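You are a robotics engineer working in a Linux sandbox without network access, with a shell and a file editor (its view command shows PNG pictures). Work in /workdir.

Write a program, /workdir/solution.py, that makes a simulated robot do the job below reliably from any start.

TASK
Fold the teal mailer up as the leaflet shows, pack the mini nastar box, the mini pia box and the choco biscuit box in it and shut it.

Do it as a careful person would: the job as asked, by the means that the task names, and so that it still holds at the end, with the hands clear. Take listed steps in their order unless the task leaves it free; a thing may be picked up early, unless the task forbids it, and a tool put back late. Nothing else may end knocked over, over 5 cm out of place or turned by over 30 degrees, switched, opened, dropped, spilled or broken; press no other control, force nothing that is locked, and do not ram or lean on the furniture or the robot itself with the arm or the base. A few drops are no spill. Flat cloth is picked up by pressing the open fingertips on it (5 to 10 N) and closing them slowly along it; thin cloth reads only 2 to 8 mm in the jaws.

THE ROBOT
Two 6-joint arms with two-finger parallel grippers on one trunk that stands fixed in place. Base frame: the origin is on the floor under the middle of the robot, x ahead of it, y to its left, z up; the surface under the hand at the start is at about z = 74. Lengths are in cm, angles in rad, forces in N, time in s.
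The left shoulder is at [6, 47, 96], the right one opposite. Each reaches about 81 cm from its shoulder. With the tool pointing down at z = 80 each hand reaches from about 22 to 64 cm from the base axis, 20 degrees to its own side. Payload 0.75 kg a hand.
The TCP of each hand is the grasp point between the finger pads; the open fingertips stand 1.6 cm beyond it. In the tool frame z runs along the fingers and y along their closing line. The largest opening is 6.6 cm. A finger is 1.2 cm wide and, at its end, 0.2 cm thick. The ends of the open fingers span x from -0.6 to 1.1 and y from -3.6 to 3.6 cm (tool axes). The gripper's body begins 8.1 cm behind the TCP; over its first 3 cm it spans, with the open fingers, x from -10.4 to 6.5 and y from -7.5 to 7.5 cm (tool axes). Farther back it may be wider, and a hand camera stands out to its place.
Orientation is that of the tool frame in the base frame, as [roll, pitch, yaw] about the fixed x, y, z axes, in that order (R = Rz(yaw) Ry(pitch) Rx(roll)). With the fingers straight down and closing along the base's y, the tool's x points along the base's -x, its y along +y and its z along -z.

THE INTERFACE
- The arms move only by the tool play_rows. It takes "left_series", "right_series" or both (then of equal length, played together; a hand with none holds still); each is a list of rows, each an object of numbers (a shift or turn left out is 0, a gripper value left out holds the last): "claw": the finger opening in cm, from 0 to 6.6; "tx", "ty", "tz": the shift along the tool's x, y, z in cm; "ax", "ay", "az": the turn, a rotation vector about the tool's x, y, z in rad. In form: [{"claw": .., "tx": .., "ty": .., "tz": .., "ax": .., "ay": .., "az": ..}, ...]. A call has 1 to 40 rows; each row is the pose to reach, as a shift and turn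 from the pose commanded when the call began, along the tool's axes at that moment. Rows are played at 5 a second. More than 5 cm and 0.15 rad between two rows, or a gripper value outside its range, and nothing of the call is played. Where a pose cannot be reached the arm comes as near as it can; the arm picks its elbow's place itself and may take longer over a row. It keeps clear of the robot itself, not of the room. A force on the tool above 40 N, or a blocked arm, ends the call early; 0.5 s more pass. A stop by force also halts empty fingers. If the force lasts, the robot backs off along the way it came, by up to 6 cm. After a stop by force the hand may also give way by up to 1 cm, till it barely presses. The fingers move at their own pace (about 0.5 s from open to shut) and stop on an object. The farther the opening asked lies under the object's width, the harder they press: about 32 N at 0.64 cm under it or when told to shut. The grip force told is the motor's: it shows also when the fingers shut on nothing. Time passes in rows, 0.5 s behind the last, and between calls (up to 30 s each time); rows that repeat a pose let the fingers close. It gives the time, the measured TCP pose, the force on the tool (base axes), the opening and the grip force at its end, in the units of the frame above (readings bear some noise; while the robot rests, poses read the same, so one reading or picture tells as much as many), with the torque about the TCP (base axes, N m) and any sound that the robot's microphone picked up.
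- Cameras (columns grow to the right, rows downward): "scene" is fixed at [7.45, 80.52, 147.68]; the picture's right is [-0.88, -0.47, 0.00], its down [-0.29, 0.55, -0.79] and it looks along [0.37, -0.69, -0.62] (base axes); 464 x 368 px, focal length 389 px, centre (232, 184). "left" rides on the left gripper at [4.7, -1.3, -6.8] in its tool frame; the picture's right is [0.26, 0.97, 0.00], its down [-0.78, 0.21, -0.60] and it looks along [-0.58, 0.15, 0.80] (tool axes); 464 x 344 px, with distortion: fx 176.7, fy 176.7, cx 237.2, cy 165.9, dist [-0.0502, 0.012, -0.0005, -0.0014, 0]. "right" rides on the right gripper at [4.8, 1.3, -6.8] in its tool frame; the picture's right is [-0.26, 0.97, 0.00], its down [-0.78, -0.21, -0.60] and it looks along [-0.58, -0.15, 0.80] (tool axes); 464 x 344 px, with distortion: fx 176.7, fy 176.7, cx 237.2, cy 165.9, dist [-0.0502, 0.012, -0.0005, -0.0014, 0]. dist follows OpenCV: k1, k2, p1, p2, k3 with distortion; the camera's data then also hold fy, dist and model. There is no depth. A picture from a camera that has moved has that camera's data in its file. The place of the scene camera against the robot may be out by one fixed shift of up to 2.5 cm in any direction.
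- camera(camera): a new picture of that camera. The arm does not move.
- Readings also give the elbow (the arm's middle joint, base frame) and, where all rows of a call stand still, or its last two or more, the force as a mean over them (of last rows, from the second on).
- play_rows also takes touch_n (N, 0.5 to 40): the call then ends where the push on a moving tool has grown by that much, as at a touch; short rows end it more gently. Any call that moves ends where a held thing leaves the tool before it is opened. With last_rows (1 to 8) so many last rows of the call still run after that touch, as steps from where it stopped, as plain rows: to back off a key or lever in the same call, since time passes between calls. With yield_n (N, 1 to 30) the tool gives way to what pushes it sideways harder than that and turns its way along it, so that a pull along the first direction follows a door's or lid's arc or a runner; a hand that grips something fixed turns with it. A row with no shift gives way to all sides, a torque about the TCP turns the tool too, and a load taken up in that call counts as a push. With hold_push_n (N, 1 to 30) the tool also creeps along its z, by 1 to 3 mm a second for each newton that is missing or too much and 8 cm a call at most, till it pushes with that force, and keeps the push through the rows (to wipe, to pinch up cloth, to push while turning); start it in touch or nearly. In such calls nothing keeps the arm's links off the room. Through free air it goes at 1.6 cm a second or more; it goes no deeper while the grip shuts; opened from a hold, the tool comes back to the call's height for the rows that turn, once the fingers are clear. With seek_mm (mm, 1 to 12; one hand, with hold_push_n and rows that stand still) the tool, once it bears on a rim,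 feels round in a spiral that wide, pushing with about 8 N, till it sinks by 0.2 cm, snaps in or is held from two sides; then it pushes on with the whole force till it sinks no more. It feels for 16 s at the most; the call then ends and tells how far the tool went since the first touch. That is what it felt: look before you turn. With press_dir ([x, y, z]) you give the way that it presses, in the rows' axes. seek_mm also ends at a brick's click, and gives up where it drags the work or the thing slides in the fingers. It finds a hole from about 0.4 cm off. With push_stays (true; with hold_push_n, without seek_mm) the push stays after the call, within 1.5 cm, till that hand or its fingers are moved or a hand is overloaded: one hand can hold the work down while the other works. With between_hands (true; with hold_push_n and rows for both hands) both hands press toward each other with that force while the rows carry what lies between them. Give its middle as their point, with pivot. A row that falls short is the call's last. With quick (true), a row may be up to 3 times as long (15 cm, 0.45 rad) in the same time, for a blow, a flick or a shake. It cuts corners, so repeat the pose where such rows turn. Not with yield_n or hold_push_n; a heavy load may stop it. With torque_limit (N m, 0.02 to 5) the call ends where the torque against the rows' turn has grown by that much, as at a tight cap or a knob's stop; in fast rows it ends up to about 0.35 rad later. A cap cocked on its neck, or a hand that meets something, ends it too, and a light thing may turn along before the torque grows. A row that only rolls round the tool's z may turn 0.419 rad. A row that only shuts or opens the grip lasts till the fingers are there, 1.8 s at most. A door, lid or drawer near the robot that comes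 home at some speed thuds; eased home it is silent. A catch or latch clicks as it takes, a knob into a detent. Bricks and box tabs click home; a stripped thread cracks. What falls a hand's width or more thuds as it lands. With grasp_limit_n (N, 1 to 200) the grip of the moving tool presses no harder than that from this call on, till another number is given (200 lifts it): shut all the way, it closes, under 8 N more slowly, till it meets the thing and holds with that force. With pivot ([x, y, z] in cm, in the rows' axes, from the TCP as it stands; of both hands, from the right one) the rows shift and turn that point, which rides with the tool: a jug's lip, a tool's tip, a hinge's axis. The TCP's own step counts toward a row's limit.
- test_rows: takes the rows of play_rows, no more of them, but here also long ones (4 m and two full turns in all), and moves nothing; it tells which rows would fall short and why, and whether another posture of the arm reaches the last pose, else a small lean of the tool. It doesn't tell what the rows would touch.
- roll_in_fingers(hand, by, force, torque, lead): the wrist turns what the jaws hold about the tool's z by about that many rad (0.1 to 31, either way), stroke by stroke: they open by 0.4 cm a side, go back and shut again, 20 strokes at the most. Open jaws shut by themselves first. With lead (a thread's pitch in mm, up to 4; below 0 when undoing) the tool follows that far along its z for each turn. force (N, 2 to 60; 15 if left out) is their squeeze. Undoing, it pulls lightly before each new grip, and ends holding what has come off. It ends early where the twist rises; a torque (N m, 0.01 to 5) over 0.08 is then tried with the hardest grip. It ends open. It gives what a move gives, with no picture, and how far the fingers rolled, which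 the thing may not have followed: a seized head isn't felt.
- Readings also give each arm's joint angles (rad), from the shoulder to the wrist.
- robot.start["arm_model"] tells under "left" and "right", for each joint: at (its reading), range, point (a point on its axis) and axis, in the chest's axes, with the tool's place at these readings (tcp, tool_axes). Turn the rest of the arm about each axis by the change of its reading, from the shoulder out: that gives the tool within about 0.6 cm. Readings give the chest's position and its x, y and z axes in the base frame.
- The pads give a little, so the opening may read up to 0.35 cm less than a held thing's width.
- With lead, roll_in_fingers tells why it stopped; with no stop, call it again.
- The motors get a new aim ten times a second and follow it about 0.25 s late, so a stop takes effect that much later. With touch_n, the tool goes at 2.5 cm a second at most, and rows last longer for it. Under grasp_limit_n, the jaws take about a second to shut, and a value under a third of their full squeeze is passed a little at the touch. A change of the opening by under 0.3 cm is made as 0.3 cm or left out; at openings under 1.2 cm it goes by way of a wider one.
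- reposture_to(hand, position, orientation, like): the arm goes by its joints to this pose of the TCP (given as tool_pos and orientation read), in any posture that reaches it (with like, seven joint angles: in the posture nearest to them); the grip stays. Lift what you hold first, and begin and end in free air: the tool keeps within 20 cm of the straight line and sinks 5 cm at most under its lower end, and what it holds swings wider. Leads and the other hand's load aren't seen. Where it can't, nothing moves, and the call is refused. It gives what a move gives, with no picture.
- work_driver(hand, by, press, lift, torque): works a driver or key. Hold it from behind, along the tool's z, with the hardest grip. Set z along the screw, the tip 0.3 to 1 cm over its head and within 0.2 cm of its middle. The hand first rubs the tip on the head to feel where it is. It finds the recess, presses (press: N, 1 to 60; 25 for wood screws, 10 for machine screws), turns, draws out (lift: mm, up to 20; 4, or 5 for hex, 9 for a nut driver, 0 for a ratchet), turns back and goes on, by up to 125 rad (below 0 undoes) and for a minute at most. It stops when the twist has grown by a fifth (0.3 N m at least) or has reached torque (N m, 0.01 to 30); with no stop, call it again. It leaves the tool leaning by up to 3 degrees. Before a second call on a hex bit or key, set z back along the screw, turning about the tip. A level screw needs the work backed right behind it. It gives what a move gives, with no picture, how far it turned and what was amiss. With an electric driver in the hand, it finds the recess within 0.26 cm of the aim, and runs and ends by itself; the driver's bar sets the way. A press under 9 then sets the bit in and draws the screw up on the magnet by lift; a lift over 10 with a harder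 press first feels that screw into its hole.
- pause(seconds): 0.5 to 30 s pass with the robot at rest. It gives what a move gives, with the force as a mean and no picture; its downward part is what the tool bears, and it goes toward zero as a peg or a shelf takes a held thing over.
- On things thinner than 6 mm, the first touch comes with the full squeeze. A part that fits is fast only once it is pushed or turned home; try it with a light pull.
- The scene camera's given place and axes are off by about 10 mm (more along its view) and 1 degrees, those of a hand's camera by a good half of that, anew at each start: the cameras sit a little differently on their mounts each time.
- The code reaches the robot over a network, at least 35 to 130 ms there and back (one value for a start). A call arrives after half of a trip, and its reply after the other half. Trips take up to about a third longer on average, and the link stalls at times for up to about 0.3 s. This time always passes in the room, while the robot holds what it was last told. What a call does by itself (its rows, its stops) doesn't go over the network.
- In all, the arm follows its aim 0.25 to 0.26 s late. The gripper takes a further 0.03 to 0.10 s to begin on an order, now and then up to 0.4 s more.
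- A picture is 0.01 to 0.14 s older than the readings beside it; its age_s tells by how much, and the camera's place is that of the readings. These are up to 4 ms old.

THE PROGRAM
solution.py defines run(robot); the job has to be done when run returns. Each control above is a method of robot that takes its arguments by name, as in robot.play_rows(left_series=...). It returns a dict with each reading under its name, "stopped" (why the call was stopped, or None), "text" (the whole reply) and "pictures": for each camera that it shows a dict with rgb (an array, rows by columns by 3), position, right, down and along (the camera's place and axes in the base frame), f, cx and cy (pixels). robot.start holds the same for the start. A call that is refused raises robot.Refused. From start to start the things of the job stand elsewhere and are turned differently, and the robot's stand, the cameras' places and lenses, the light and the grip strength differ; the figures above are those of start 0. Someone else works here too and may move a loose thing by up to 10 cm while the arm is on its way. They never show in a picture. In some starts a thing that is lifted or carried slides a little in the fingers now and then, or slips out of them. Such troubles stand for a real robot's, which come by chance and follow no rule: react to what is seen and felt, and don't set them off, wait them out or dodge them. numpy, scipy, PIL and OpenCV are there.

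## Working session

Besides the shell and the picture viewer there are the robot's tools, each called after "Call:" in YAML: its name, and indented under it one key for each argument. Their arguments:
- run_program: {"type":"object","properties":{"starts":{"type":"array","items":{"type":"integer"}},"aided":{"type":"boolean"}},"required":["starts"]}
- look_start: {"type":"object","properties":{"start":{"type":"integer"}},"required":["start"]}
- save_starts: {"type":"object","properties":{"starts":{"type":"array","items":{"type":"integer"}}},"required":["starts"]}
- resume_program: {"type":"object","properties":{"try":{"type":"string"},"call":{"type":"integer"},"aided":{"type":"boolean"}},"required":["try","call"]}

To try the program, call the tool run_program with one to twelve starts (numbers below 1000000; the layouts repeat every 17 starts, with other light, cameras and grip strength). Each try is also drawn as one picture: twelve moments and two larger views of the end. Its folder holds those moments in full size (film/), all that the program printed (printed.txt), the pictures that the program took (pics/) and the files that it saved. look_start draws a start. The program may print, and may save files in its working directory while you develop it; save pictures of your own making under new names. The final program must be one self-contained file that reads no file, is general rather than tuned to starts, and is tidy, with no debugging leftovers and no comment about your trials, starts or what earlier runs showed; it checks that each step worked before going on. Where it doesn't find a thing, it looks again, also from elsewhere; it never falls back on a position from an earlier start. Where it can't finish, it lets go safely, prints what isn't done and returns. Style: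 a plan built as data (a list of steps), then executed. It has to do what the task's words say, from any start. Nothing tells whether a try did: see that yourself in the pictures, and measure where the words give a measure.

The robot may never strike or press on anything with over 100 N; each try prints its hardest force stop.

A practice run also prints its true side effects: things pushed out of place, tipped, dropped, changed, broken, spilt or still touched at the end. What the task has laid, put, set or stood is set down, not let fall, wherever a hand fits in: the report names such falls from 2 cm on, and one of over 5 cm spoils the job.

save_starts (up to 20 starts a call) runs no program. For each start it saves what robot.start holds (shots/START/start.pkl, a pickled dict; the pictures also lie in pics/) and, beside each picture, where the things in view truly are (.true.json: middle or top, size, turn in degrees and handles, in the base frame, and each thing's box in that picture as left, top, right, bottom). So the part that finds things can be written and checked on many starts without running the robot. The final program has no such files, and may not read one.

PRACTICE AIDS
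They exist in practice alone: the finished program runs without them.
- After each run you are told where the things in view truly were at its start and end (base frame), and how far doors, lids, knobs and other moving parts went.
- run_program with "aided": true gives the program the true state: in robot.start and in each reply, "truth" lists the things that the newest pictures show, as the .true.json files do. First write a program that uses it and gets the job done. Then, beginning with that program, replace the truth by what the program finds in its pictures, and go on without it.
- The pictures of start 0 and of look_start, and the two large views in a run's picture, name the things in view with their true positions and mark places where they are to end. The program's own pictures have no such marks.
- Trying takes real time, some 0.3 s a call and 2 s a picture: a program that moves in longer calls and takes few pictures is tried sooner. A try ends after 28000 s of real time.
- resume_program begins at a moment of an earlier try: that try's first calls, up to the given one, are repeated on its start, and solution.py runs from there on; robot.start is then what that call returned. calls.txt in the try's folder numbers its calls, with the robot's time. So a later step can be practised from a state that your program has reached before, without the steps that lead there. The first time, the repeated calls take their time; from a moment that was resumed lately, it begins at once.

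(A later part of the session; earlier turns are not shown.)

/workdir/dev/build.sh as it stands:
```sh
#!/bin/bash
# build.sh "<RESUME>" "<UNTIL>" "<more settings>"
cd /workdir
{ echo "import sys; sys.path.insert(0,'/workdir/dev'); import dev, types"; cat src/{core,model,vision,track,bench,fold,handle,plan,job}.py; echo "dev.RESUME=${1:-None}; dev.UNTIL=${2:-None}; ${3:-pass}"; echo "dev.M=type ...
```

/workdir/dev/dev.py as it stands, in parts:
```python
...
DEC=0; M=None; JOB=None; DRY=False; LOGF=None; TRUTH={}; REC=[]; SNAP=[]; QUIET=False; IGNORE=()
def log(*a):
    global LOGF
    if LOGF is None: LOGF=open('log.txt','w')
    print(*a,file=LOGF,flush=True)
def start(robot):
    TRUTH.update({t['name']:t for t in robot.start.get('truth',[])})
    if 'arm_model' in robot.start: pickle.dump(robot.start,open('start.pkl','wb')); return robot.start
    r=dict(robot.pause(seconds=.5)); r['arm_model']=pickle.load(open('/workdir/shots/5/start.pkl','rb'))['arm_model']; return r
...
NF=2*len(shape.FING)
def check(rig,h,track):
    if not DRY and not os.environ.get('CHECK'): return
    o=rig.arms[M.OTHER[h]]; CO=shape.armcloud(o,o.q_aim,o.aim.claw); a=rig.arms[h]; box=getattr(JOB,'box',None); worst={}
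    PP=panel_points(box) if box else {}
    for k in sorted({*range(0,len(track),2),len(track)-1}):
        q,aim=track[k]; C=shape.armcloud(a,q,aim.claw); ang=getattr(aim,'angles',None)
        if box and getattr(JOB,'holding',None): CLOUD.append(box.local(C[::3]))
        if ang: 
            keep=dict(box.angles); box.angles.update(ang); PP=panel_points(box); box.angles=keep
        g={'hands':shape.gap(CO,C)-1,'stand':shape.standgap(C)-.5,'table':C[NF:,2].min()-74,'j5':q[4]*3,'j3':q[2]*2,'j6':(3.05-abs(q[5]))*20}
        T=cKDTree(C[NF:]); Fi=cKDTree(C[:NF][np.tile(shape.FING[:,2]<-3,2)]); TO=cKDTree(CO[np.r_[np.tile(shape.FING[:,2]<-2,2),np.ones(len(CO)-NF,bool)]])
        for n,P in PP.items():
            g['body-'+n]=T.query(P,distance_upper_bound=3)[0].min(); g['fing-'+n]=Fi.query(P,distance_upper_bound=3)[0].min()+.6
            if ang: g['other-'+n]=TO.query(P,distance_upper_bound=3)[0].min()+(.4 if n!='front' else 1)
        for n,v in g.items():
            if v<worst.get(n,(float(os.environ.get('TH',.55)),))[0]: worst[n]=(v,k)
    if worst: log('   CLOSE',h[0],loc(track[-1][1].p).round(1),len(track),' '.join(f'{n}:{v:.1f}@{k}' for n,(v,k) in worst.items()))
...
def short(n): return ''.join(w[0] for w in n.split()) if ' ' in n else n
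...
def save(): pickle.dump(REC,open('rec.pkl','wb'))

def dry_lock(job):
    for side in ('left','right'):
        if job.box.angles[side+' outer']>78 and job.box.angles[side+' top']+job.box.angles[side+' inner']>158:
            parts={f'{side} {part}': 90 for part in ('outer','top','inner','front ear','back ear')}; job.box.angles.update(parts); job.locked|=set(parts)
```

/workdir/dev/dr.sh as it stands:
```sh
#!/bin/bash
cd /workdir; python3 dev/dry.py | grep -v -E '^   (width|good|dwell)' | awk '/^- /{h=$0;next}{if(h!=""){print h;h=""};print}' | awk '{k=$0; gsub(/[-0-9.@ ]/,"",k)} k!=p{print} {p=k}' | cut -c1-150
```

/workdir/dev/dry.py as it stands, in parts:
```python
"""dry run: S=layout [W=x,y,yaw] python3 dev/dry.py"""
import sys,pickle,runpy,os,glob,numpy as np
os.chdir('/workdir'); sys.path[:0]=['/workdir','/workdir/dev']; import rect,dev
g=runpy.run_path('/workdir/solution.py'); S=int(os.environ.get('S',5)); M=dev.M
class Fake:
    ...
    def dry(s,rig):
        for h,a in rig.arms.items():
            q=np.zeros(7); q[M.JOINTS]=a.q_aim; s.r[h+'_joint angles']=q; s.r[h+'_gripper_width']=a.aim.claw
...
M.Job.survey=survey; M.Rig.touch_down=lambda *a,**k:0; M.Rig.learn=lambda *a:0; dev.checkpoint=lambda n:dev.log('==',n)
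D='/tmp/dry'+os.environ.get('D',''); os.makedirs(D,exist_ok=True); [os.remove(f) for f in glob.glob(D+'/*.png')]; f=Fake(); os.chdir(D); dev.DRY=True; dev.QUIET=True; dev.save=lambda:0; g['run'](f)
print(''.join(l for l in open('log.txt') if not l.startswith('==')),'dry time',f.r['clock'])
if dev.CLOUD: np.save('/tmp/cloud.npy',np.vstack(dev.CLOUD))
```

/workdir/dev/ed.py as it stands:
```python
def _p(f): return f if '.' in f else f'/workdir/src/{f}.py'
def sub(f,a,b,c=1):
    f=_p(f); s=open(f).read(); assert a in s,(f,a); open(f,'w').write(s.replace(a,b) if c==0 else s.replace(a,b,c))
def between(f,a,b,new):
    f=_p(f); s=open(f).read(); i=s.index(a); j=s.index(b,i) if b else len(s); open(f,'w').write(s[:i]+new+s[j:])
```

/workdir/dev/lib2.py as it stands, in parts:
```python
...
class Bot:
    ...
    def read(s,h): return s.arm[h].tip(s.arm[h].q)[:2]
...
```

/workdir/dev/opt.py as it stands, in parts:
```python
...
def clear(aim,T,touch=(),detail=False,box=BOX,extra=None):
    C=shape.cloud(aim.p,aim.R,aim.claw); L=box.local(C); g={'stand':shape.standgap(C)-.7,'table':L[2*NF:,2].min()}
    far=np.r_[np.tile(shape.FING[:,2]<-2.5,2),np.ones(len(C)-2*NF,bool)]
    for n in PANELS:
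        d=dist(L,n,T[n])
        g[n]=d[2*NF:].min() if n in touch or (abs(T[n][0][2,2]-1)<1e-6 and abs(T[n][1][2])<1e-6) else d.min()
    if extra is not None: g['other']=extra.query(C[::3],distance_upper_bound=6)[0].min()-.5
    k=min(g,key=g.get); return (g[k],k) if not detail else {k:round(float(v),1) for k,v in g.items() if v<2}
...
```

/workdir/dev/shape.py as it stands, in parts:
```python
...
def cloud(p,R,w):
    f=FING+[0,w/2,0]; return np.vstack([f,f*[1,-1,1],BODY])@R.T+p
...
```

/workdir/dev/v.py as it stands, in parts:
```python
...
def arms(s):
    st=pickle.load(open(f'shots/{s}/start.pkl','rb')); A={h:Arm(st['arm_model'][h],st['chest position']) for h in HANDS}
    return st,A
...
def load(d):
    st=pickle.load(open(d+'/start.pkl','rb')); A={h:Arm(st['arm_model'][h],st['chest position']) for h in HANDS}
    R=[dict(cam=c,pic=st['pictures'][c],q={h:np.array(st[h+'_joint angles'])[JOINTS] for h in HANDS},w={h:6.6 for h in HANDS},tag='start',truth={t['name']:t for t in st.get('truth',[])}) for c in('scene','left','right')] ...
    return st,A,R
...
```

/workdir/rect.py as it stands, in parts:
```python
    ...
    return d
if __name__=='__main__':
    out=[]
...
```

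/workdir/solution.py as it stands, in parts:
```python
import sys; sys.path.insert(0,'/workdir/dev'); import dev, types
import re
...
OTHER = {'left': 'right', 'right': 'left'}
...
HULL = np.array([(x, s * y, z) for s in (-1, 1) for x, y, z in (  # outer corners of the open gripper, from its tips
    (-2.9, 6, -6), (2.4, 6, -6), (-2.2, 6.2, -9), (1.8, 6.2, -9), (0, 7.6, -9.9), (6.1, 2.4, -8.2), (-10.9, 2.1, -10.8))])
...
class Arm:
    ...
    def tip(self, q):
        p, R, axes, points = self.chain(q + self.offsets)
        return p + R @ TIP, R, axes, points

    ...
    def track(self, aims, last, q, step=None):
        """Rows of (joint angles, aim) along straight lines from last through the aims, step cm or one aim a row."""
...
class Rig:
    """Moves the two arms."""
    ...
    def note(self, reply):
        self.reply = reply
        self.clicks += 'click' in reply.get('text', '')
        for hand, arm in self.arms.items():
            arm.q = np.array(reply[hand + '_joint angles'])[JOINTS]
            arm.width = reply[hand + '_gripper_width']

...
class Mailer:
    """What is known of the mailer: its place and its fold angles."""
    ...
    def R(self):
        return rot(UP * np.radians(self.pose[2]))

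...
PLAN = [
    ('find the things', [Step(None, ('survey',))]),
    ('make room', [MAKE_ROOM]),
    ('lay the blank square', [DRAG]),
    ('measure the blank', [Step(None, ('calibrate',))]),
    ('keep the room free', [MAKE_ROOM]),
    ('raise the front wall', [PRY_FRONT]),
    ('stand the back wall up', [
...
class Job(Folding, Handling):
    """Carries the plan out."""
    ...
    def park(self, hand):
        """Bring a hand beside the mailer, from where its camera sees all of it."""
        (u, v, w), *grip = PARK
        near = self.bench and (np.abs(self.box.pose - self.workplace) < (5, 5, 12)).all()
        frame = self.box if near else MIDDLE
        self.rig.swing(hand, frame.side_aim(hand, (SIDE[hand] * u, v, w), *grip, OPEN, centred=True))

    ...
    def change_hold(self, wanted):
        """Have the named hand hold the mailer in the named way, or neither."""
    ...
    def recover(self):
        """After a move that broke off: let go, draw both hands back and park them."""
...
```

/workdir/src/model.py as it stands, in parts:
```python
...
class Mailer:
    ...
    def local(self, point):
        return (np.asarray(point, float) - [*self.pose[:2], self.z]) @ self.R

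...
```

```bash
cd /workdir && python3 - <<'E'
exec(open('dev/ed.py').read())
sub('dev/dev.py',"        if box and getattr(JOB,'holding',None): CLOUD.append(box.local(C[::3]))\n","        if box and getattr(JOB,'bench',None): CLOUD.append((STEP,h,sys._getframe(3).f_code.co_name,box.local(C[::2])))\n")
sub('dev/dev.py',"        T=cKDTree(C[NF:]);","        if LEAF is not None: g['leaf']=leafgap(C,LEAF)-1.5\n        T=cKDTree(C[NF:]);")
sub('dev/dev.py',"def log(*a):\n    global LOGF\n","LEAF=None; STEP=''\ndef leafgap(C,L):\n    x,y,a=L; u=np.array([np.cos(np.radians(a)),np.sin(np.radians(a))]); v=np.array([-u[1],u[0]]); P=C[:,:2]-[x,y]; U,V,Z=P@u,P@v+9.65,C[:,2]-74\n    d=np.c_[np.abs(U)-21,(.505*Z-V)*.893,Z-26.5]; return np.where((d>0).any(1),np.linalg.norm(np.maximum(d,0),axis=1),d.max(1)).min()\ndef log(*a):\n    global LOGF,STEP\n    if a[0]=='-': STEP=' '.join(map(str,a[1:4]))\n")
sub('dev/dry.py',"if dev.CLOUD: np.save('/tmp/cloud.npy',np.vstack(dev.CLOUD))","pickle.dump(dev.CLOUD,open('cloud.pkl','wb'))")
sub('dev/dry.py',"f=Fake(); os.chdir(D);","f=Fake(); dev.LEAF=pickle.load(open('dev/leaflets.pkl','rb')).get(S); os.chdir(D);")
E
cat > dev/env.py <<'E'
import pickle,numpy as np,collections
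C=pickle.load(open('/tmp/dry/cloud.pkl','rb')); G=collections.OrderedDict()
for st,h,f,P in C:
    if h=='left': G.setdefault(st,[]).append(P)
B=[0,8,14,20,26,32,38,44,60]
print('%-34s'%'u from',*['%5d'%b for b in B[:-1]])
for st,Ps in G.items():
    P=np.vstack(Ps); P=P[P[:,2]<28]; w=P[:,1]-.5*P[:,2]
    print('%-34s'%st[:34],*['%5.0f'%(w[m].max()) if m.any() else '    .' for a,b in zip(B,B[1:]) for m in [(-P[:,0]>=a)&(-P[:,0]<b)]])
E
dev/build.sh None None "dev.PEEK=False"; S=0 W=37.3,-1,-90 dev/dr.sh | grep -v "^- " | tail -30; python3 dev/env.py
```

```text
   drag {'left': (-13, 0, 0.55), 'right': (20, 0, 0.55)} 11 [ 37.3  -1.  -90. ]
   CLOSE r [5.5 3.1 2.9] 22 body-right outer:0.4@20
   CLOSE l [-5.5  3.1  2.9] 22 body-left outer:0.4@20
   CLOSE l [-8.5 -0.4  1.8] 6 body-left inner:0.1@0
   CLOSE l [-8.5 -0.4  0.8] 6 body-lid:0.3@4 body-left wing:0.3@4 body-left inner:0.1@2
   CLOSE l [-8.5 -0.4  1.8] 4 body-left inner:0.1@2
   CLOSE l [-8.5 -0.4  0.8] 9 body-lid:0.3@6 body-left wing:0.3@6 body-left inner:0.1@0
   CLOSE l [-8.5 -0.4  1.8] 4 body-left inner:0.1@2
   CLOSE l [-8.5 -0.4  0.8] 12 body-left wing:0.3@10 body-left inner:0.1@0 body-lid:0.3@10
   CLOSE l [-8.5 -0.4  1.8] 4 body-left inner:0.1@2
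   CLOSE r [ 8.5 -0.4  1.8] 6 body-right inner:0.0@0
   CLOSE r [ 8.5 -0.4  1.3] 8 body-right inner:0.0@2 body-right wing:0.5@4
   CLOSE r [ 8.5 -0.4  0.8] 6 body-lid:0.4@4 body-right wing:0.3@4 body-right inner:0.2@2
   CLOSE r [ 8.5 -0.4  1.8] 4 body-right inner:0.1@2
   CLOSE r [ 8.5 -0.4  1.3] 11 body-right inner:0.0@4 body-right wing:0.5@6
   CLOSE r [ 8.5 -0.4  0.8] 9 body-right wing:0.3@6 body-right inner:0.1@2 body-lid:0.4@6
   CLOSE r [ 8.5 -0.4  1.8] 4 body-right inner:0.1@2
   CLOSE r [ 8.5 -0.4  1.3] 14 body-right inner:0.0@6 body-right wing:0.5@10
   CLOSE r [ 8.5 -0.4  0.8] 12 body-right wing:0.3@10 body-right inner:0.1@4 body-lid:0.4@10
   CLOSE r [ 8.5 -0.4  1.8] 4 body-right inner:0.1@2
   carry left [46. 34.  0.] 0 (array([ 37.3,  -1. , -90. ]), 2.45) 180
   CLOSE l [0.  0.  2.5] 12 body-lid:0.2@8
   carry right [ 58. -28.  90.] 0 (array([ 37.3,  -1. , -90. ]), 2.95) 180
   CLOSE r [0. 0. 3.] 12 body-lid:0.1@10
   carry right [ 48.9 -38.7 165. ] 0 (array([ 37.3,  -1. , -90. ]), 4.55) 0
   CLOSE r [ 5.7 11.5 18.3] 6 other-left outer:0.5@0 other-left top:0.5@0 other-left inner:0.5@0
   CLOSE r [ 4.4  5.4 11.8] 17 other-left outer:0.5@0 other-left top:0.5@0 other-left inner:0.5@0
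   CLOSE l [-4.4  5.4 11.8] 17 other-right inner:0.5@0
   lean 0.3
 dry time 1113.7999999999988
u from                                 0     8    14    20    26    32    38    44
None survey                            6    11    14    14    15    15     7    -3
None clear_away                        .     .     .    20    22    22    23    18
None drag                              .     3    13    14    11    11     4    -2
None calibrate                        -2     5     3     3     1    -0   -11     .
right pry front                        9     8     7     5     3    -2   -12     .
right pry right back ear              12    13    11     9     5    -0   -12     .
right raise_back 84                   12    13    11     9     5    -0   -12     .
right crease_back 156                  0     0     4     5     2    -1   -13     .
right crease_tab back ear             -4    -3     4     5     2    -1   -13     .
left crease_tab back ear               5     7    14    14    11     9     1     .
left crease_tab front ear             -3    -1    -1    -3    -2    -2   -13     .
left pry left inner                    .    -4     2     2    -1    -3   -13     .
left raise_side                       -3    -3    -2     0     4     3    -7     .
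left roll_side                         1     1    -0    -0    -1    -3   -12     .
right pry right inner                 -4    -3    -6    -1    -1    -3   -13     .
None pack mini nastar box              2    -2     0     4     9    10     9     .
right crease_flap 140                 -4    -4    -7    -5    -3    -8   -13     .
left crease_tab wing                   2     6    13    13    13     9     9     .
right tip_lid 58                      -3    -3     1    -1    -0    -2   -13     .
right tuck                            -3    -3     1    -1    -0    -1   -13     .
```

```bash
cd /workdir && grep -n -i "reach\|RECOVER\|ease\|STOP\|^- \|short" runs/050_start19/log.txt | cut -c1-250 | sed -n 1,45p; grep -c . runs/050_start28/log.txt;  grep -n -i "reach\|RECOVER\|ease\|STOP\|short" runs/050_start28/log.txt runs/049_start11/log.txt| grep -v "held thing" | cut -c1-200 | head -20
```

```text
2:- None survey 
29:- None clear_away 
80:- None drag 
98:- None drag 1
117:- None calibrate 
147:- right pry front (2.2, -12.2) (0, -1) (1, 0) 1 {'front': 88} 3.8 
162:- right pry right back ear (12.86, 8.6) (1, 0) (0, -1) 1 {'right back ear': 48} 2.5 
170:    ['left hand out of reach, approached as far as the arm can: row 13 (row 13: joint 2 at its end (1 is at the shoulder); short by 1.1 cm and 0.017 rad)']
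171:   RECOVER a hand fell short
181:- None drag 
199:- right pry right back ear (12.86, 8.6) (1, 0) (0, -1) 1 {'right back ear': 48} 2.5 1
213:- right raise_back 84 
235:- right crease_back 156 -68 
260:- right swing_front 151 
275:- right crease_tab back ear 158 
296:- right crease_tab front ear 158 
308:- left crease_tab back ear 158 
319:738 l [-15.9 10.2 7.3] e -0.42 -1.21 2.23 F 2 11 -3 w 0.0 STOP stopped in row 19 (left hand): the arm was blocked (hand on something outside); the comman
320:    ['the left wrist leant on something, up to 13 N', 'stopped in row 19 (left hand): the arm was blocked (hand on something outside); the commanded pose is now the measured one']
321:   RECOVER a hand was stopped
331:- left crease_tab back ear 158 1
339:   RECOVER a hand cannot reach [49.  3. 77.]
351:- left crease_tab back ear 158 2
358:   RECOVER a hand cannot reach [48.  2. 76.]
368:- left crease_tab back ear 158 3
375:   RECOVER a hand cannot reach [48.  2. 76.]
385:- left crease_tab back ear 158 4
402:- left crease_tab front ear 158 
414:- left pry left inner (-23.92, -2) (-1, 0) (0, -1) 1 {'left top': 14, 'left inner': 46} 2.2 
424:- left raise_side 
430:   RECOVER a hand cannot reach [37. -0. 87.]
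440:- left raise_side 1
451:   RECOVER a hand cannot reach [37. -0. 87.]
461:- left raise_side 2
472:   RECOVER a hand cannot reach [37.  0. 87.]
482:- left raise_side 3
493:   RECOVER a hand cannot reach [36. -1. 87.]
503:- left raise_side 4
514:   RECOVER a hand cannot reach [36. -1. 87.]
524:- None drag 
542:- left raise_side 5
560:- left roll_side 
589:- right pry right inner (23.92, -2) (1, 0) (0, -1) 1 {'right top': 14, 'right inner': 46} 2.2 
609:- right raise_side 
622:- right roll_side 
769
runs/050_start28/log.txt:162:- right crease_back 156 -68 
runs/050_start28/log.txt:202:- right crease_tab back ear 158 
runs/050_start28/log.txt:223:- right crease_tab front ear 158 
runs/050_start28/log.txt:235:- left crease_tab back ear 158 
runs/050_start28/log.txt:257:- left crease_tab front ear 158 
runs/050_start28/log.txt:458:- right crease_flap 140 
runs/050_start28/log.txt:476:- right crease_tab wing 158 
runs/050_start28/log.txt:488:- left crease_tab wing 158 
runs/050_start28/log.txt:509:- left crease_tab wing 158 1
runs/050_start28/log.txt:520:- left crease_tab wing 158 2
runs/050_start28/log.txt:575:- right crease_flap 140 
runs/050_start28/log.txt:591:- right crease_flap 140 1
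runs/050_start28/log.txt:603:- right crease_flap 140 2
runs/050_start28/log.txt:621:   RECOVER the right hand cannot reach [44. -4. 93.]
runs/050_start28/log.txt:686:- right crease_flap 140 3
runs/050_start28/log.txt:730:- right crease_flap 140 4
runs/050_start28/log.txt:735:   RECOVER the right hand cannot reach [ 32. -18.  76.]
runs/050_start28/log.txt:745:- right crease_flap 140 5
runs/050_start28/log.txt:750:   RECOVER the right hand cannot reach [ 32. -18.  76.]
runs/049_start11/log.txt:201:- right crease_back 156 -68 
```

```bash
cd /workdir && cat > dev/feas.py <<'E'
"""which steps fail (reach, joint limits, stand) with the mailer at a pose"""
import sys,pickle,runpy,os,numpy as np,itertools,time
os.chdir('/workdir'); sys.path[:0]=['/workdir','/workdir/dev']; import dev
g=runpy.run_path('/workdir/solution.py'); M=dev.M
class Fake:
    Refused=KeyboardInterrupt
    def __init__(s):
        s.start=pickle.load(open(f'/workdir/shots/0/start.pkl','rb')); s.r=dict(s.start); s.r['text']=''; s.r['stopped']=None
    def dry(s,rig):
        for h,a in rig.arms.items():
            q=np.zeros(7); q[M.JOINTS]=a.q_aim; s.r[h+'_joint angles']=q; s.r[h+'_gripper_width']=a.aim.claw
    def play_rows(s,**k): return dict(s.r)
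    def camera(s,camera): return s.start
    def pause(s,seconds): return dict(s.r)
BAD=[]; CUR=['']
def check(rig,h,track):
    a=rig.arms[h]
    for q,aim in track[::2]+track[-1:]:
        if ((aim.p+M.HULL@aim.R.T)[:,::2]<M.STAND).all(axis=1).any(): BAD.append(CUR[0]+':stand')
    q,aim=track[-1]; p,_,axes,points=a.tip(q); sent=q+np.cross(axes,p-points)@aim.push/100/M.STIFFNESS
    if (sent>a.high+.015).any() or (sent<a.low-.015).any(): BAD.append(CUR[0]+':lim'+h[0])
dev.check=check; dev.DRY=dev.QUIET=True; dev.log=lambda *a:0; dev.moved=lambda *a:0; M.Rig.learn=lambda *a:0; dev.start=lambda r:r.start
M.Job.inspect=lambda s,*a,**k:dev.dry_lock(s)
def one(pose):
    BAD.clear(); job=M.Job(Fake()); job.box=M.Mailer(*pose); job.bench=True; M.Job.workplace=property(lambda s:np.array(pose),lambda s,v:0)
    job.park('left'); job.park('right'); names=[t for t,_ in M.PLAN]; done=set()
    for task,steps in M.PLAN[names.index('raise the front wall'):]:
        for st in steps:
            if st.hand is None or st.move in done and st.move[0] in('pry','crease_flap'): continue
            done.add(st.move); CUR[0]=st.hand[0]+'.'+st.move[0][:9].replace('crease_','c_')+(dev.short(st.move[1]) if len(st.move)>1 and isinstance(st.move[1],str) else '')
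            try: job.change_hold(st.hold and (M.OTHER[st.hand],*st.hold))
            except M.Trouble: BAD.append(CUR[0]+':hold'); job.recover()
            try: getattr(job,st.move[0])(st.hand,*st.move[1:]); job.park(st.hand)
            except M.Trouble: BAD.append(CUR[0]); job.recover()
            job.box.angles.update(job.outcome); dev.dry_lock(job)
    return pose,list(dict.fromkeys(BAD))
if __name__=='__main__':
    import multiprocessing as mp
    with mp.Pool(2) as P:
        for pose,bad in P.imap(one,list(itertools.product(*eval(sys.argv[1])))): print(pose,' '.join(bad),flush=True)
E
export OMP_NUM_THREADS=1 OPENBLAS_NUM_THREADS=1; time python3 dev/feas.py "[(33,35,37,39),(-7,-4,0,4,7),(-90,)]"
```

```text
multiprocessing.pool.RemoteTraceback: 
"""
Traceback (most recent call last):
  File "/workdir/dev/feas.py", line 29, in one
    if st.hand is None or st.move in done and st.move[0] in('pry','crease_flap'): continue
                          ^^^^^^^^^^^^^^^
TypeError: unhashable type: 'dict'
"""

The above exception was the direct cause of the following exception:

Traceback (most recent call last):
  File "/workdir/dev/feas.py", line 40, in <module>
    for pose,bad in P.imap(one,list(itertools.product(*eval(sys.argv[1])))): print(pose,' '.join(bad),flush=True)
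                    ~~~~~~^^^^^^^^^^^^^^^^^^^^^^^^^^^^^^^^^^^^^^^^^^^^^^^^^
TypeError: unhashable type: 'dict'

real	0m0.576s
user	0m0.465s
sys	0m0.087s
```

```bash
cd /workdir && sed -i 's/or st.move in done and/or str(st.move) in done and/; s/done.add(st.move)/done.add(str(st.move))/' dev/feas.py; export OMP_NUM_THREADS=1 OPENBLAS_NUM_THREADS=1; time python3 dev/feas.py "[(33,35,37,39),(-7,-4,0,4,7),(-90,)]"
```

```text
(33, -7, -90) r.pryfront:stand r.swing_fro:stand r.c_tabe r.c_fl:stand l.c_tawing:stand r.tip_lid:stand
(33, -4, -90) r.pryfront:stand r.swing_fro:stand r.c_fl:stand l.c_tawing:stand r.tip_lid:stand
(33, 0, -90) r.pryfront:stand r.swing_fro:stand r.c_fl:stand l.c_tawing:stand r.tip_lid:stand
(33, 4, -90) r.pryfront:stand r.swing_fro:stand r.c_fl:stand l.c_tawing:stand r.tip_lid:stand
(33, 7, -90) r.pryfront:stand r.swing_fro:stand l.c_tabe r.c_fl:stand l.c_tawing:stand r.tip_lid:stand
(35, -7, -90) r.pryfront:stand
(35, -4, -90) r.pryfront:stand
(35, 0, -90) r.pryfront:stand
(35, 4, -90) r.pryfront:stand
(35, 7, -90) r.pryfront:stand
(37, -7, -90) 
(37, -4, -90) 
(37, 0, -90) 
(37, 4, -90) 
(37, 7, -90) r.raise_bac
(39, -7, -90) l.raise_sid
(39, -4, -90) 
(39, 0, -90) 
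(39, 4, -90) r.raise_bac
(39, 7, -90) r.raise_bac r.raise_sid
real	0m22.943s
user	0m44.670s
sys	0m0.080s
```

```bash
cd /workdir && export OMP_NUM_THREADS=1 OPENBLAS_NUM_THREADS=1; python3 dev/feas.py "[(35,37,39),(-9,-6,-3,0,3),(-106,-100,-95,-85,-80)]" | awk 'NF>3' | sed 's/r.pryfront:stand//' | awk 'NF>3' | cut -c1-130
```

```text
(35, -9, -106) r.pryfront:liml  r.pryrbe:liml r.c_ba r.swing_fro:stand r.c_tabe r.c_tafe l.c_tabe l.raise_sid r.pryri:stand l.c_ta
(35, -9, -100) r.pryfront:liml  r.c_ba r.swing_fro:stand r.c_tabe r.c_tafe:stand l.raise_sid l.c_tawing:stand r.tip_lid:stand
(35, -9, -95)  r.c_tabe l.raise_sid
(35, -9, -85)  l.raise_sid
(35, -9, -80)  l.c_tafe l.raise_sid r.c_fl:stand l.c_tawing:stand
(35, -6, -106)  r.c_ba r.swing_fro:stand r.c_tabe r.c_tafe r.pryri:stand l.c_tawing:stand r.tip_lid:stand
(35, -6, -100)  r.c_ba r.swing_fro:stand r.c_tabe r.c_tafe:stand l.c_tawing:stand r.tip_lid:stand
(35, -6, -95)  r.c_tabe
(35, -6, -80)  l.c_tafe:stand r.c_fl:stand l.c_tawing:stand
(35, -3, -106)  r.c_ba r.swing_fro:stand r.c_tabe r.c_tafe r.pryri:stand l.c_tawing:stand r.tip_lid:stand
(35, -3, -100)  r.c_ba r.swing_fro:stand r.c_tabe r.c_tafe:stand l.c_tawing:stand r.tip_lid:stand
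(35, -3, -80)  l.c_tafe:stand r.c_fl:stand l.c_tawing:stand
(35, 0, -106)  r.c_ba r.swing_fro:stand r.c_tabe r.c_tafe r.pryri:stand l.c_tawing:stand r.tip_lid:stand
(35, 0, -100)  r.swing_fro:stand r.c_tabe r.c_tafe:stand l.c_tawing:stand r.tip_lid:stand
(35, 0, -80)  r.raise_bac l.c_tabe l.c_tafe:stand r.c_fl:stand l.c_tawing:stand
(35, 3, -106)  r.c_ba r.swing_fro:stand r.c_tabe r.c_tafe r.pryri:stand l.c_tawing:stand r.tip_lid:stand
(35, 3, -100)  r.swing_fro:stand r.c_tafe:stand l.c_tawing:stand r.tip_lid:stand
(35, 3, -80)  r.raise_bac l.c_tabe l.c_tafe:stand r.c_fl:stand l.c_tawing:stand
(37, -9, -106) r.pryfront:liml r.pryrbe:liml r.c_ba r.c_tabe l.c_tabe l.raise_sid l.c_tawing
(37, -9, -100) r.pryfront:liml r.pryrbe:liml r.c_tabe l.raise_sid
(37, -9, -95) r.pryfront:liml r.pryrbe:liml l.raise_sid
(37, -9, -85) l.raise_sid
(37, -9, -80) l.raise_sid r.pryri
(37, -6, -106) r.pryfront:liml r.pryrbe:liml r.c_ba r.c_tabe l.c_tabe l.c_tawing
(37, -6, -100) r.pryrbe:liml r.c_tabe
(37, -6, -80) r.raise_bac
(37, -3, -106) r.pryrbe:liml r.c_ba r.c_tabe r.c_tafe l.c_tabe
(37, -3, -100) r.c_tabe
(37, -3, -80) r.raise_bac
(37, 0, -106) r.c_ba r.c_tabe r.c_tafe
(37, 0, -85) r.raise_bac
(37, 0, -80) r.raise_bac
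(37, 3, -106) r.c_ba r.c_tabe r.c_tafe
(37, 3, -85) r.raise_bac
(37, 3, -80) r.raise_bac r.c_ba l.c_tabe
(39, -9, -106) r.pryfront:liml r.pryrbe:hold r.c_ba r.c_tabe l.c_tabe l.raise_sid l.c_tawing
(39, -9, -100) r.pryfront:liml r.pryrbe:liml l.c_tabe l.raise_sid l.c_tawing
(39, -9, -95) r.pryfront:liml l.raise_sid
(39, -9, -85) l.raise_sid
(39, -9, -80) r.raise_bac l.raise_sid r.pryri
(39, -6, -106) r.pryfront:liml r.pryrbe:liml r.c_ba r.c_tabe l.c_tabe l.c_tawing
(39, -6, -100) r.pryfront:liml r.pryrbe:liml l.c_tabe
(39, -6, -95) r.pryrbe:liml
(39, -6, -85) r.raise_bac
(39, -6, -80) r.raise_bac
(39, -3, -106) r.pryfront:liml r.pryrbe:liml r.c_ba r.c_tabe l.c_tabe l.c_tawing
(39, -3, -85) r.raise_bac
(39, -3, -80) r.raise_bac r.c_ba
(39, 0, -106) r.pryrbe:liml r.c_tabe l.c_tabe l.c_tawing
(39, 0, -85) r.raise_bac
(39, 0, -80) r.raise_bac r.c_ba
(39, 3, -106) r.c_tabe r.c_tafe
(39, 3, -85) r.raise_bac r.c_ba
(39, 3, -80) r.raise_bac r.c_ba r.tip_lid
While drawing back, a hand cannot reach [ 36. -31.  84.].
While drawing back, a hand cannot reach [ 39. -30.  83.].
While drawing back, a hand cannot reach [55. 17. 86.].
While drawing back, a hand cannot reach [ 53. -14.  86.].
While drawing back, a hand cannot reach [52. 10. 87.].
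```

```bash
cd /workdir && ls && wc -l src/*.py && cat src/core.py
```

```text
bak
dev
geo.py
leaf.png
m.png
pics
r.png
rect.py
runs
shots
solution.py
src
start0
   98 src/bench.py
  304 src/core.py
  391 src/fold.py
  275 src/handle.py
  214 src/job.py
  107 src/model.py
   60 src/plan.py
  171 src/track.py
  191 src/vision.py
 1811 total
import re
from collections import Counter, namedtuple
from itertools import islice, product

import numpy as np
import cv2
from scipy.linalg import block_diag
from scipy.ndimage import map_coordinates
from scipy.optimize import minimize
from scipy.spatial.transform import Rotation

HANDS = ('left', 'right')
SIDE = {'left': -1, 'right': 1}
OTHER = {'left': 'right', 'right': 'left'}
UP = np.array([0, 0, 1.0])
OPEN = 6.6
TIP = np.array([0.38, 0, 1.62])                      # middle of the fingertips, tool frame
JOINTS = [0, 1, 3, 4, 5, 6]
STIFFNESS = np.array([75, 250, 227, 78, 100, 10.4])  # N m / rad
LAG = np.array([4.5, 11, 8, 3, 3.5, 7]) * 1e-3       # rad by which friction holds a joint back
STAND = np.array([17.6, 84.3])                       # the robot's base board reaches that far ahead and up
HULL = np.array([(x, s * y, z) for s in (-1, 1) for x, y, z in (  # outer corners of the open gripper, from its tips
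    (-2.9, 6, -6), (2.4, 6, -6), (-2.2, 6.2, -9), (1.8, 6.2, -9), (0, 7.6, -9.9), (6.1, 2.4, -8.2), (-10.9, 2.1, -10.8))])


class Trouble(Exception):
    """A step did not work out."""


def sind(a):
    return np.sin(np.radians(a))


def cosd(a):
    return np.cos(np.radians(a))


def unit(v):
    v = np.asarray(v, float)
    return v / np.linalg.norm(v)


def rot(v):
    return cv2.Rodrigues(np.asarray(v, float))[0]


def rotvec(R):
    return Rotation.from_matrix(R).as_rotvec()


def wrap(a, period=360):
    return (a + period / 2) % period - period / 2


def span(a, b, step):
    """Values from a (left out) to b in even steps."""
    return np.linspace(a, b, int(np.ceil(abs(b - a) / step)) + 1)[1:]


class Aim:
    """Where the middle of the fingertips is to be, how the tool lies, its opening and the force it exerts."""

    def __init__(self, p, R, claw, push=(0, 0, 0)):
        self.p, self.R, self.claw, self.push = np.array(p, float), R, claw, np.array(push, float)

    def but(self, shift=0.0, back=0.0, claw=None, push=None):
        return Aim(self.p + shift - back * self.R[:, 2], self.R, self.claw if claw is None else claw,
                   self.push if push is None else push)

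    def towards(self, other, f):
        return Aim(self.p + f * (other.p - self.p), self.R @ rot(f * rotvec(self.R.T @ other.R)),
                   self.claw + f * (other.claw - self.claw), self.push + f * (other.push - self.push))


class Arm:
    """Kinematics of one arm, with the offsets between its read and its true joint angles."""

    def __init__(self, model, chest):
        self.at = np.array(model['at'])[JOINTS]
        self.low, self.high = np.array(model['range'])[JOINTS].T + [[0.03], [-0.03]]
        self.points = np.array(model['point'])[JOINTS] + chest
        self.axes = [unit(model['axis'][j]) for j in JOINTS]
        self.tcp = np.array(model['tcp']) + chest
        self.tool = Rotation.from_matrix(np.array(model['tool_axes']).T).as_matrix()
        self.offsets = np.zeros(6)
        self.lag = np.zeros(6)
        self.sag = np.zeros(6)
        self.q = self.q_aim = self.q_sent = self.aim = self.width = None

    def chain(self, q):
        R, t, axes, points = np.eye(3), np.zeros(3), [], []
        for axis, point, angle in zip(self.axes, self.points, q - self.at):
            axes.append(R @ axis)
            points.append(R @ point + t)
            turn = rot(axis * angle)
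            t, R = t + R @ (point - turn @ point), R @ turn
        return R @ self.tcp + t, R @ self.tool, np.array(axes), np.array(points)

    def tip(self, q):
        p, R, axes, points = self.chain(q + self.offsets)
        return p + R @ TIP, R, axes, points

    def solve(self, aim, q):
        """Joint angles near q that reach the aim, or None."""
        for _ in range(60):
            p, R, axes, points = self.tip(q)
            error = np.r_[aim.p - p, 20 * rotvec(aim.R @ R.T)]
            if np.abs(error).max() < 0.004:
                return q
            J = np.vstack([np.cross(axes, p - points).T, 20 * axes.T])
            step = np.linalg.solve(J.T @ J + 0.05 * np.eye(6), J.T @ error)
            q = np.clip(q + step / max(1, np.abs(step).max() / 0.3), self.low, self.high)
        return None

    def posture(self, aim):
        """Joint angles for the aim with the elbow up and the wrist bent down, or None."""
        x, y, _ = aim.p - 21.7 * aim.R[:, 2] - self.points[1]
        for roll in (0, -1.6, 1.6, -2.8, 2.8):
            q = self.solve(aim, np.array([np.arctan2(y, x) * self.axes[0][2], 0.4, 1.3, 0, 1.2, roll]))
            if q is not None and q[4] > 0.15 and q[2] > 0.3 and abs(q[3]) < 2.75:
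                return q
        return None

    def track(self, aims, last, q, step=None):
        """Rows of (joint angles, aim) along straight lines from last through the aims, step cm or one aim a row."""
        rows = []
        for aim in aims:
            count = max(1, np.linalg.norm(aim.p - last.p) / step, np.linalg.norm(aim.push - last.push) / 3,
                        np.linalg.norm(rotvec(last.R.T @ aim.R)) / 0.11) if step else 1
            for f in span(0, 1, 1 / count + 1e-9):
                between = last.towards(aim, f)
                between.angles = getattr(aim, 'angles', None)  #DEV
                q = self.solve(between, q)
                if q is None:
                    raise Trouble(f'a hand cannot reach {between.p.round()}')
                rows.append((q, between))
            last = aim
        return rows

    def can(self, first, *aims, margin=0.0):
        """Whether the hand gets through these aims with its elbow bent and clear of the base board."""
        q = self.posture(first)
        try:
            rows = q is not None and [(q, first)] + self.track(aims, first, q, 4)
        except Trouble:
            return False
        return rows and all(q[2] > 0.45 and not ((aim.p + HULL @ aim.R.T)[:, ::2] < STAND + margin).all(axis=1).any()
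                            for q, aim in rows)

    def command(self, q, push):
        """Joint angles to send so that the soft joints come to q and exert the push."""
        self.lag = np.clip(self.lag + 3 * (q - self.q_aim), -LAG, LAG)
        self.q_aim = q
        p, _, axes, points = self.tip(q)
        return q + self.lag + self.sag + np.cross(axes, p - points) @ push / 100 / STIFFNESS

    def parts(self, sent):
        """How many rows the way from the last command to this one takes."""
        (p1, R1), (p2, R2) = self.chain(self.q_sent)[:2], self.chain(sent)[:2]
        return int(max(np.linalg.norm(p2 - p1) / 4.4, np.linalg.norm(rotvec(R1.T @ R2)) / 0.135)) + 1

    def send(self, origin, sent, aim, parts):
        """The rows that lead on to the command sent, in a call that begins at the command origin."""
        (p0, R0), rows = self.chain(origin)[:2], []
        for k in range(1, parts + 1):
            p, R = self.chain(self.q_sent + (sent - self.q_sent) * k / parts)[:2]
            values = np.r_[R0.T @ (p - p0), rotvec(R0.T @ R), np.clip(aim.claw, 0, OPEN)]
            rows.append(dict(zip(('tx', 'ty', 'tz', 'ax', 'ay', 'az', 'claw'), map(float, values))))
        self.q_sent, self.aim = sent, aim
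        return rows

    def calibrate(self, offsets):
        self.offsets = offsets
        self.aim = Aim(*self.tip(self.q_aim)[:2], self.aim.claw, self.aim.push)

    def settle(self):
        """Take the measured pose as the commanded one."""
        self.q_aim = self.q_sent = self.q
        self.lag, self.sag = np.zeros(6), np.zeros(6)
        self.aim = Aim(*self.tip(self.q)[:2], self.aim.claw if self.aim else self.width)


class Rig:
    """Moves the two arms."""

    def __init__(self, robot):
        self.robot = robot
        self.loaded = False
        self.clicks = 0
        start = robot.start
        start = dev.start(robot)  #DEV
        self.arms = {h: Arm(start['arm_model'][h], start['chest position']) for h in HANDS}
        self.note(start)
        for arm in self.arms.values():
            arm.settle()

    def note(self, reply):
        self.reply = reply
        self.clicks += 'click' in reply.get('text', '')
        for hand, arm in self.arms.items():
            arm.q = np.array(reply[hand + '_joint angles'])[JOINTS]
            arm.width = reply[hand + '_gripper_width']

    def play(self, tracks, **options):
        """Play, for one hand or both, lists of (joint angles, aim). Returns False if a load was lost on the way."""
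        arms = [self.arms[hand] for hand in tracks]
        for hand in tracks: dev.check(self, hand, tracks[hand])  #DEV
        rows = list(zip(*[[(arm.command(q, aim.push), aim) for q, aim in track] for arm, track in zip(arms, tracks.values())]))
        while rows:
            series, used, origins = {hand + '_series': [] for hand in tracks}, [], [arm.q_sent for arm in arms]
            for index, row in enumerate(rows):
                parts = max(arm.parts(sent) for arm, (sent, _) in zip(arms, row))
                if len(used) + parts > 40:
                    break
                used += [index + 1] * parts
                for arm, origin, (sent, aim), lines in zip(arms, origins, row, series.values()):
                    lines += arm.send(origin, sent, aim, parts)
            dev.before(self)  #DEV
            try:
                self.note(self.robot.play_rows(**series, **options))
                stop = self.reply['stopped']
            except self.robot.Refused as refusal:
                stop = str(refusal)
                dev.log('   REFUSED', stop)  #DEV
            for hand in tracks: dev.moved(self, hand)  #DEV
            if stop and 'held thing left' in stop and not self.loaded:
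                for hand, arm in self.arms.items():
                    arm.q_sent = arm.q
                    if hand not in tracks:
                        self.play({hand: [(arm.q_aim, arm.aim)]})
                row = re.search(r'row (\d+)', stop)
                rows = rows[used[min(int(row[1]), len(used)) - 1 if row else -1]:] or rows[-1:]
            elif stop or 'out of reach' in self.reply['text']:
                for arm in self.arms.values() if stop else arms:
                    arm.settle()
                if stop and 'held thing left' in stop:
                    return False
                raise Trouble('a hand was stopped' if stop else 'a hand fell short')
            else:
                rows = rows[used[-1]:]
        return True

    def go(self, hand, *aims, step=1.0, rest=1, **options):
        """Move the fingertips along straight lines through the aims, step cm a row."""
        arm = self.arms[hand]
        track = arm.track(aims, arm.aim, arm.q_aim, step)
        return self.play({hand: track + track[-1:] * rest}, **options)

    def together(self, courses):
        """Move both hands in step, with one row for each of their aims."""
        self.play({hand: arm.track(courses[hand], arm.aim, arm.q_aim) for hand, arm in self.arms.items()})

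    def swing(self, hand, aim):
        """Move through free air by the joints."""
        arm = self.arms[hand]
        goal = arm.posture(aim)
        if goal is None:
            raise Trouble(f'the {hand} hand cannot reach {aim.p.round()}')
        rows = max(np.abs(goal - arm.q_aim).max() / 0.12, np.linalg.norm(aim.p - arm.aim.p) / 3.5, 1)
        self.play({hand: [(arm.q_aim + f * (goal - arm.q_aim), aim) for f in span(0, 1, 1 / rows)]})
        self.learn(hand)

    def learn(self, hand):
        """At rest in free air: note how far the joints hang off their command."""
        arm = self.arms[hand]
        arm.sag += 0.6 * (arm.q_aim - arm.q)

    def trim(self, hand, tolerance=0.15):
        """Shift the command until the soft arm has truly come to its aim."""
        arm = self.arms[hand]
        goal = arm.aim.p
        for _ in range(3):
            error = goal - arm.tip(arm.q)[0]
            if not tolerance < np.linalg.norm(error) < 2.5 or not self.go(hand, arm.aim.but(np.clip(0.8 * error, -1, 1))):
                break

    def dwell(self, hand):
        """Keep a fold at its aim for some seconds, while its crease gives."""
        arm = self.arms[hand]
        goal = arm.aim.p
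        for _ in range(3):
            self.wait(0.8)
            self.go(hand, arm.aim.but(np.clip(0.7 * (goal - arm.tip(arm.q)[0]), -0.7, 0.7)))
        self.wait(2.5)
        dev.log('   dwell', dev.JOB.box.R.T @ (arm.tip(arm.q)[0] - goal))  #DEV

    def lift_force(self, hand):
        return self.reply.get(hand + '_mean force', self.reply[hand + '_force'])[2]

    def touch_down(self, hand, depth, force=4.0):
        """Lower the hand in small steps until something holds it up."""
        arm, free = self.arms[hand], self.lift_force(hand)
        lag = arm.tip(arm.q)[0][2] - arm.aim.p[2]
        for _ in span(0, depth, 0.2):
            self.go(hand, arm.aim.but(-0.2 * UP))
            if self.lift_force(hand) > max(free, 2) + force or arm.tip(arm.q)[0][2] - arm.aim.p[2] > max(lag, 0) + 0.16:
                return
        raise Trouble(f'the {hand} hand met nothing')

    def grip(self, hand, claw, limit=200, rest=3):
        return self.go(hand, self.arms[hand].aim.but(claw=claw), rest=rest, grasp_limit_n=limit)

    def wait(self, seconds):
        self.note(self.robot.pause(seconds=seconds))
```

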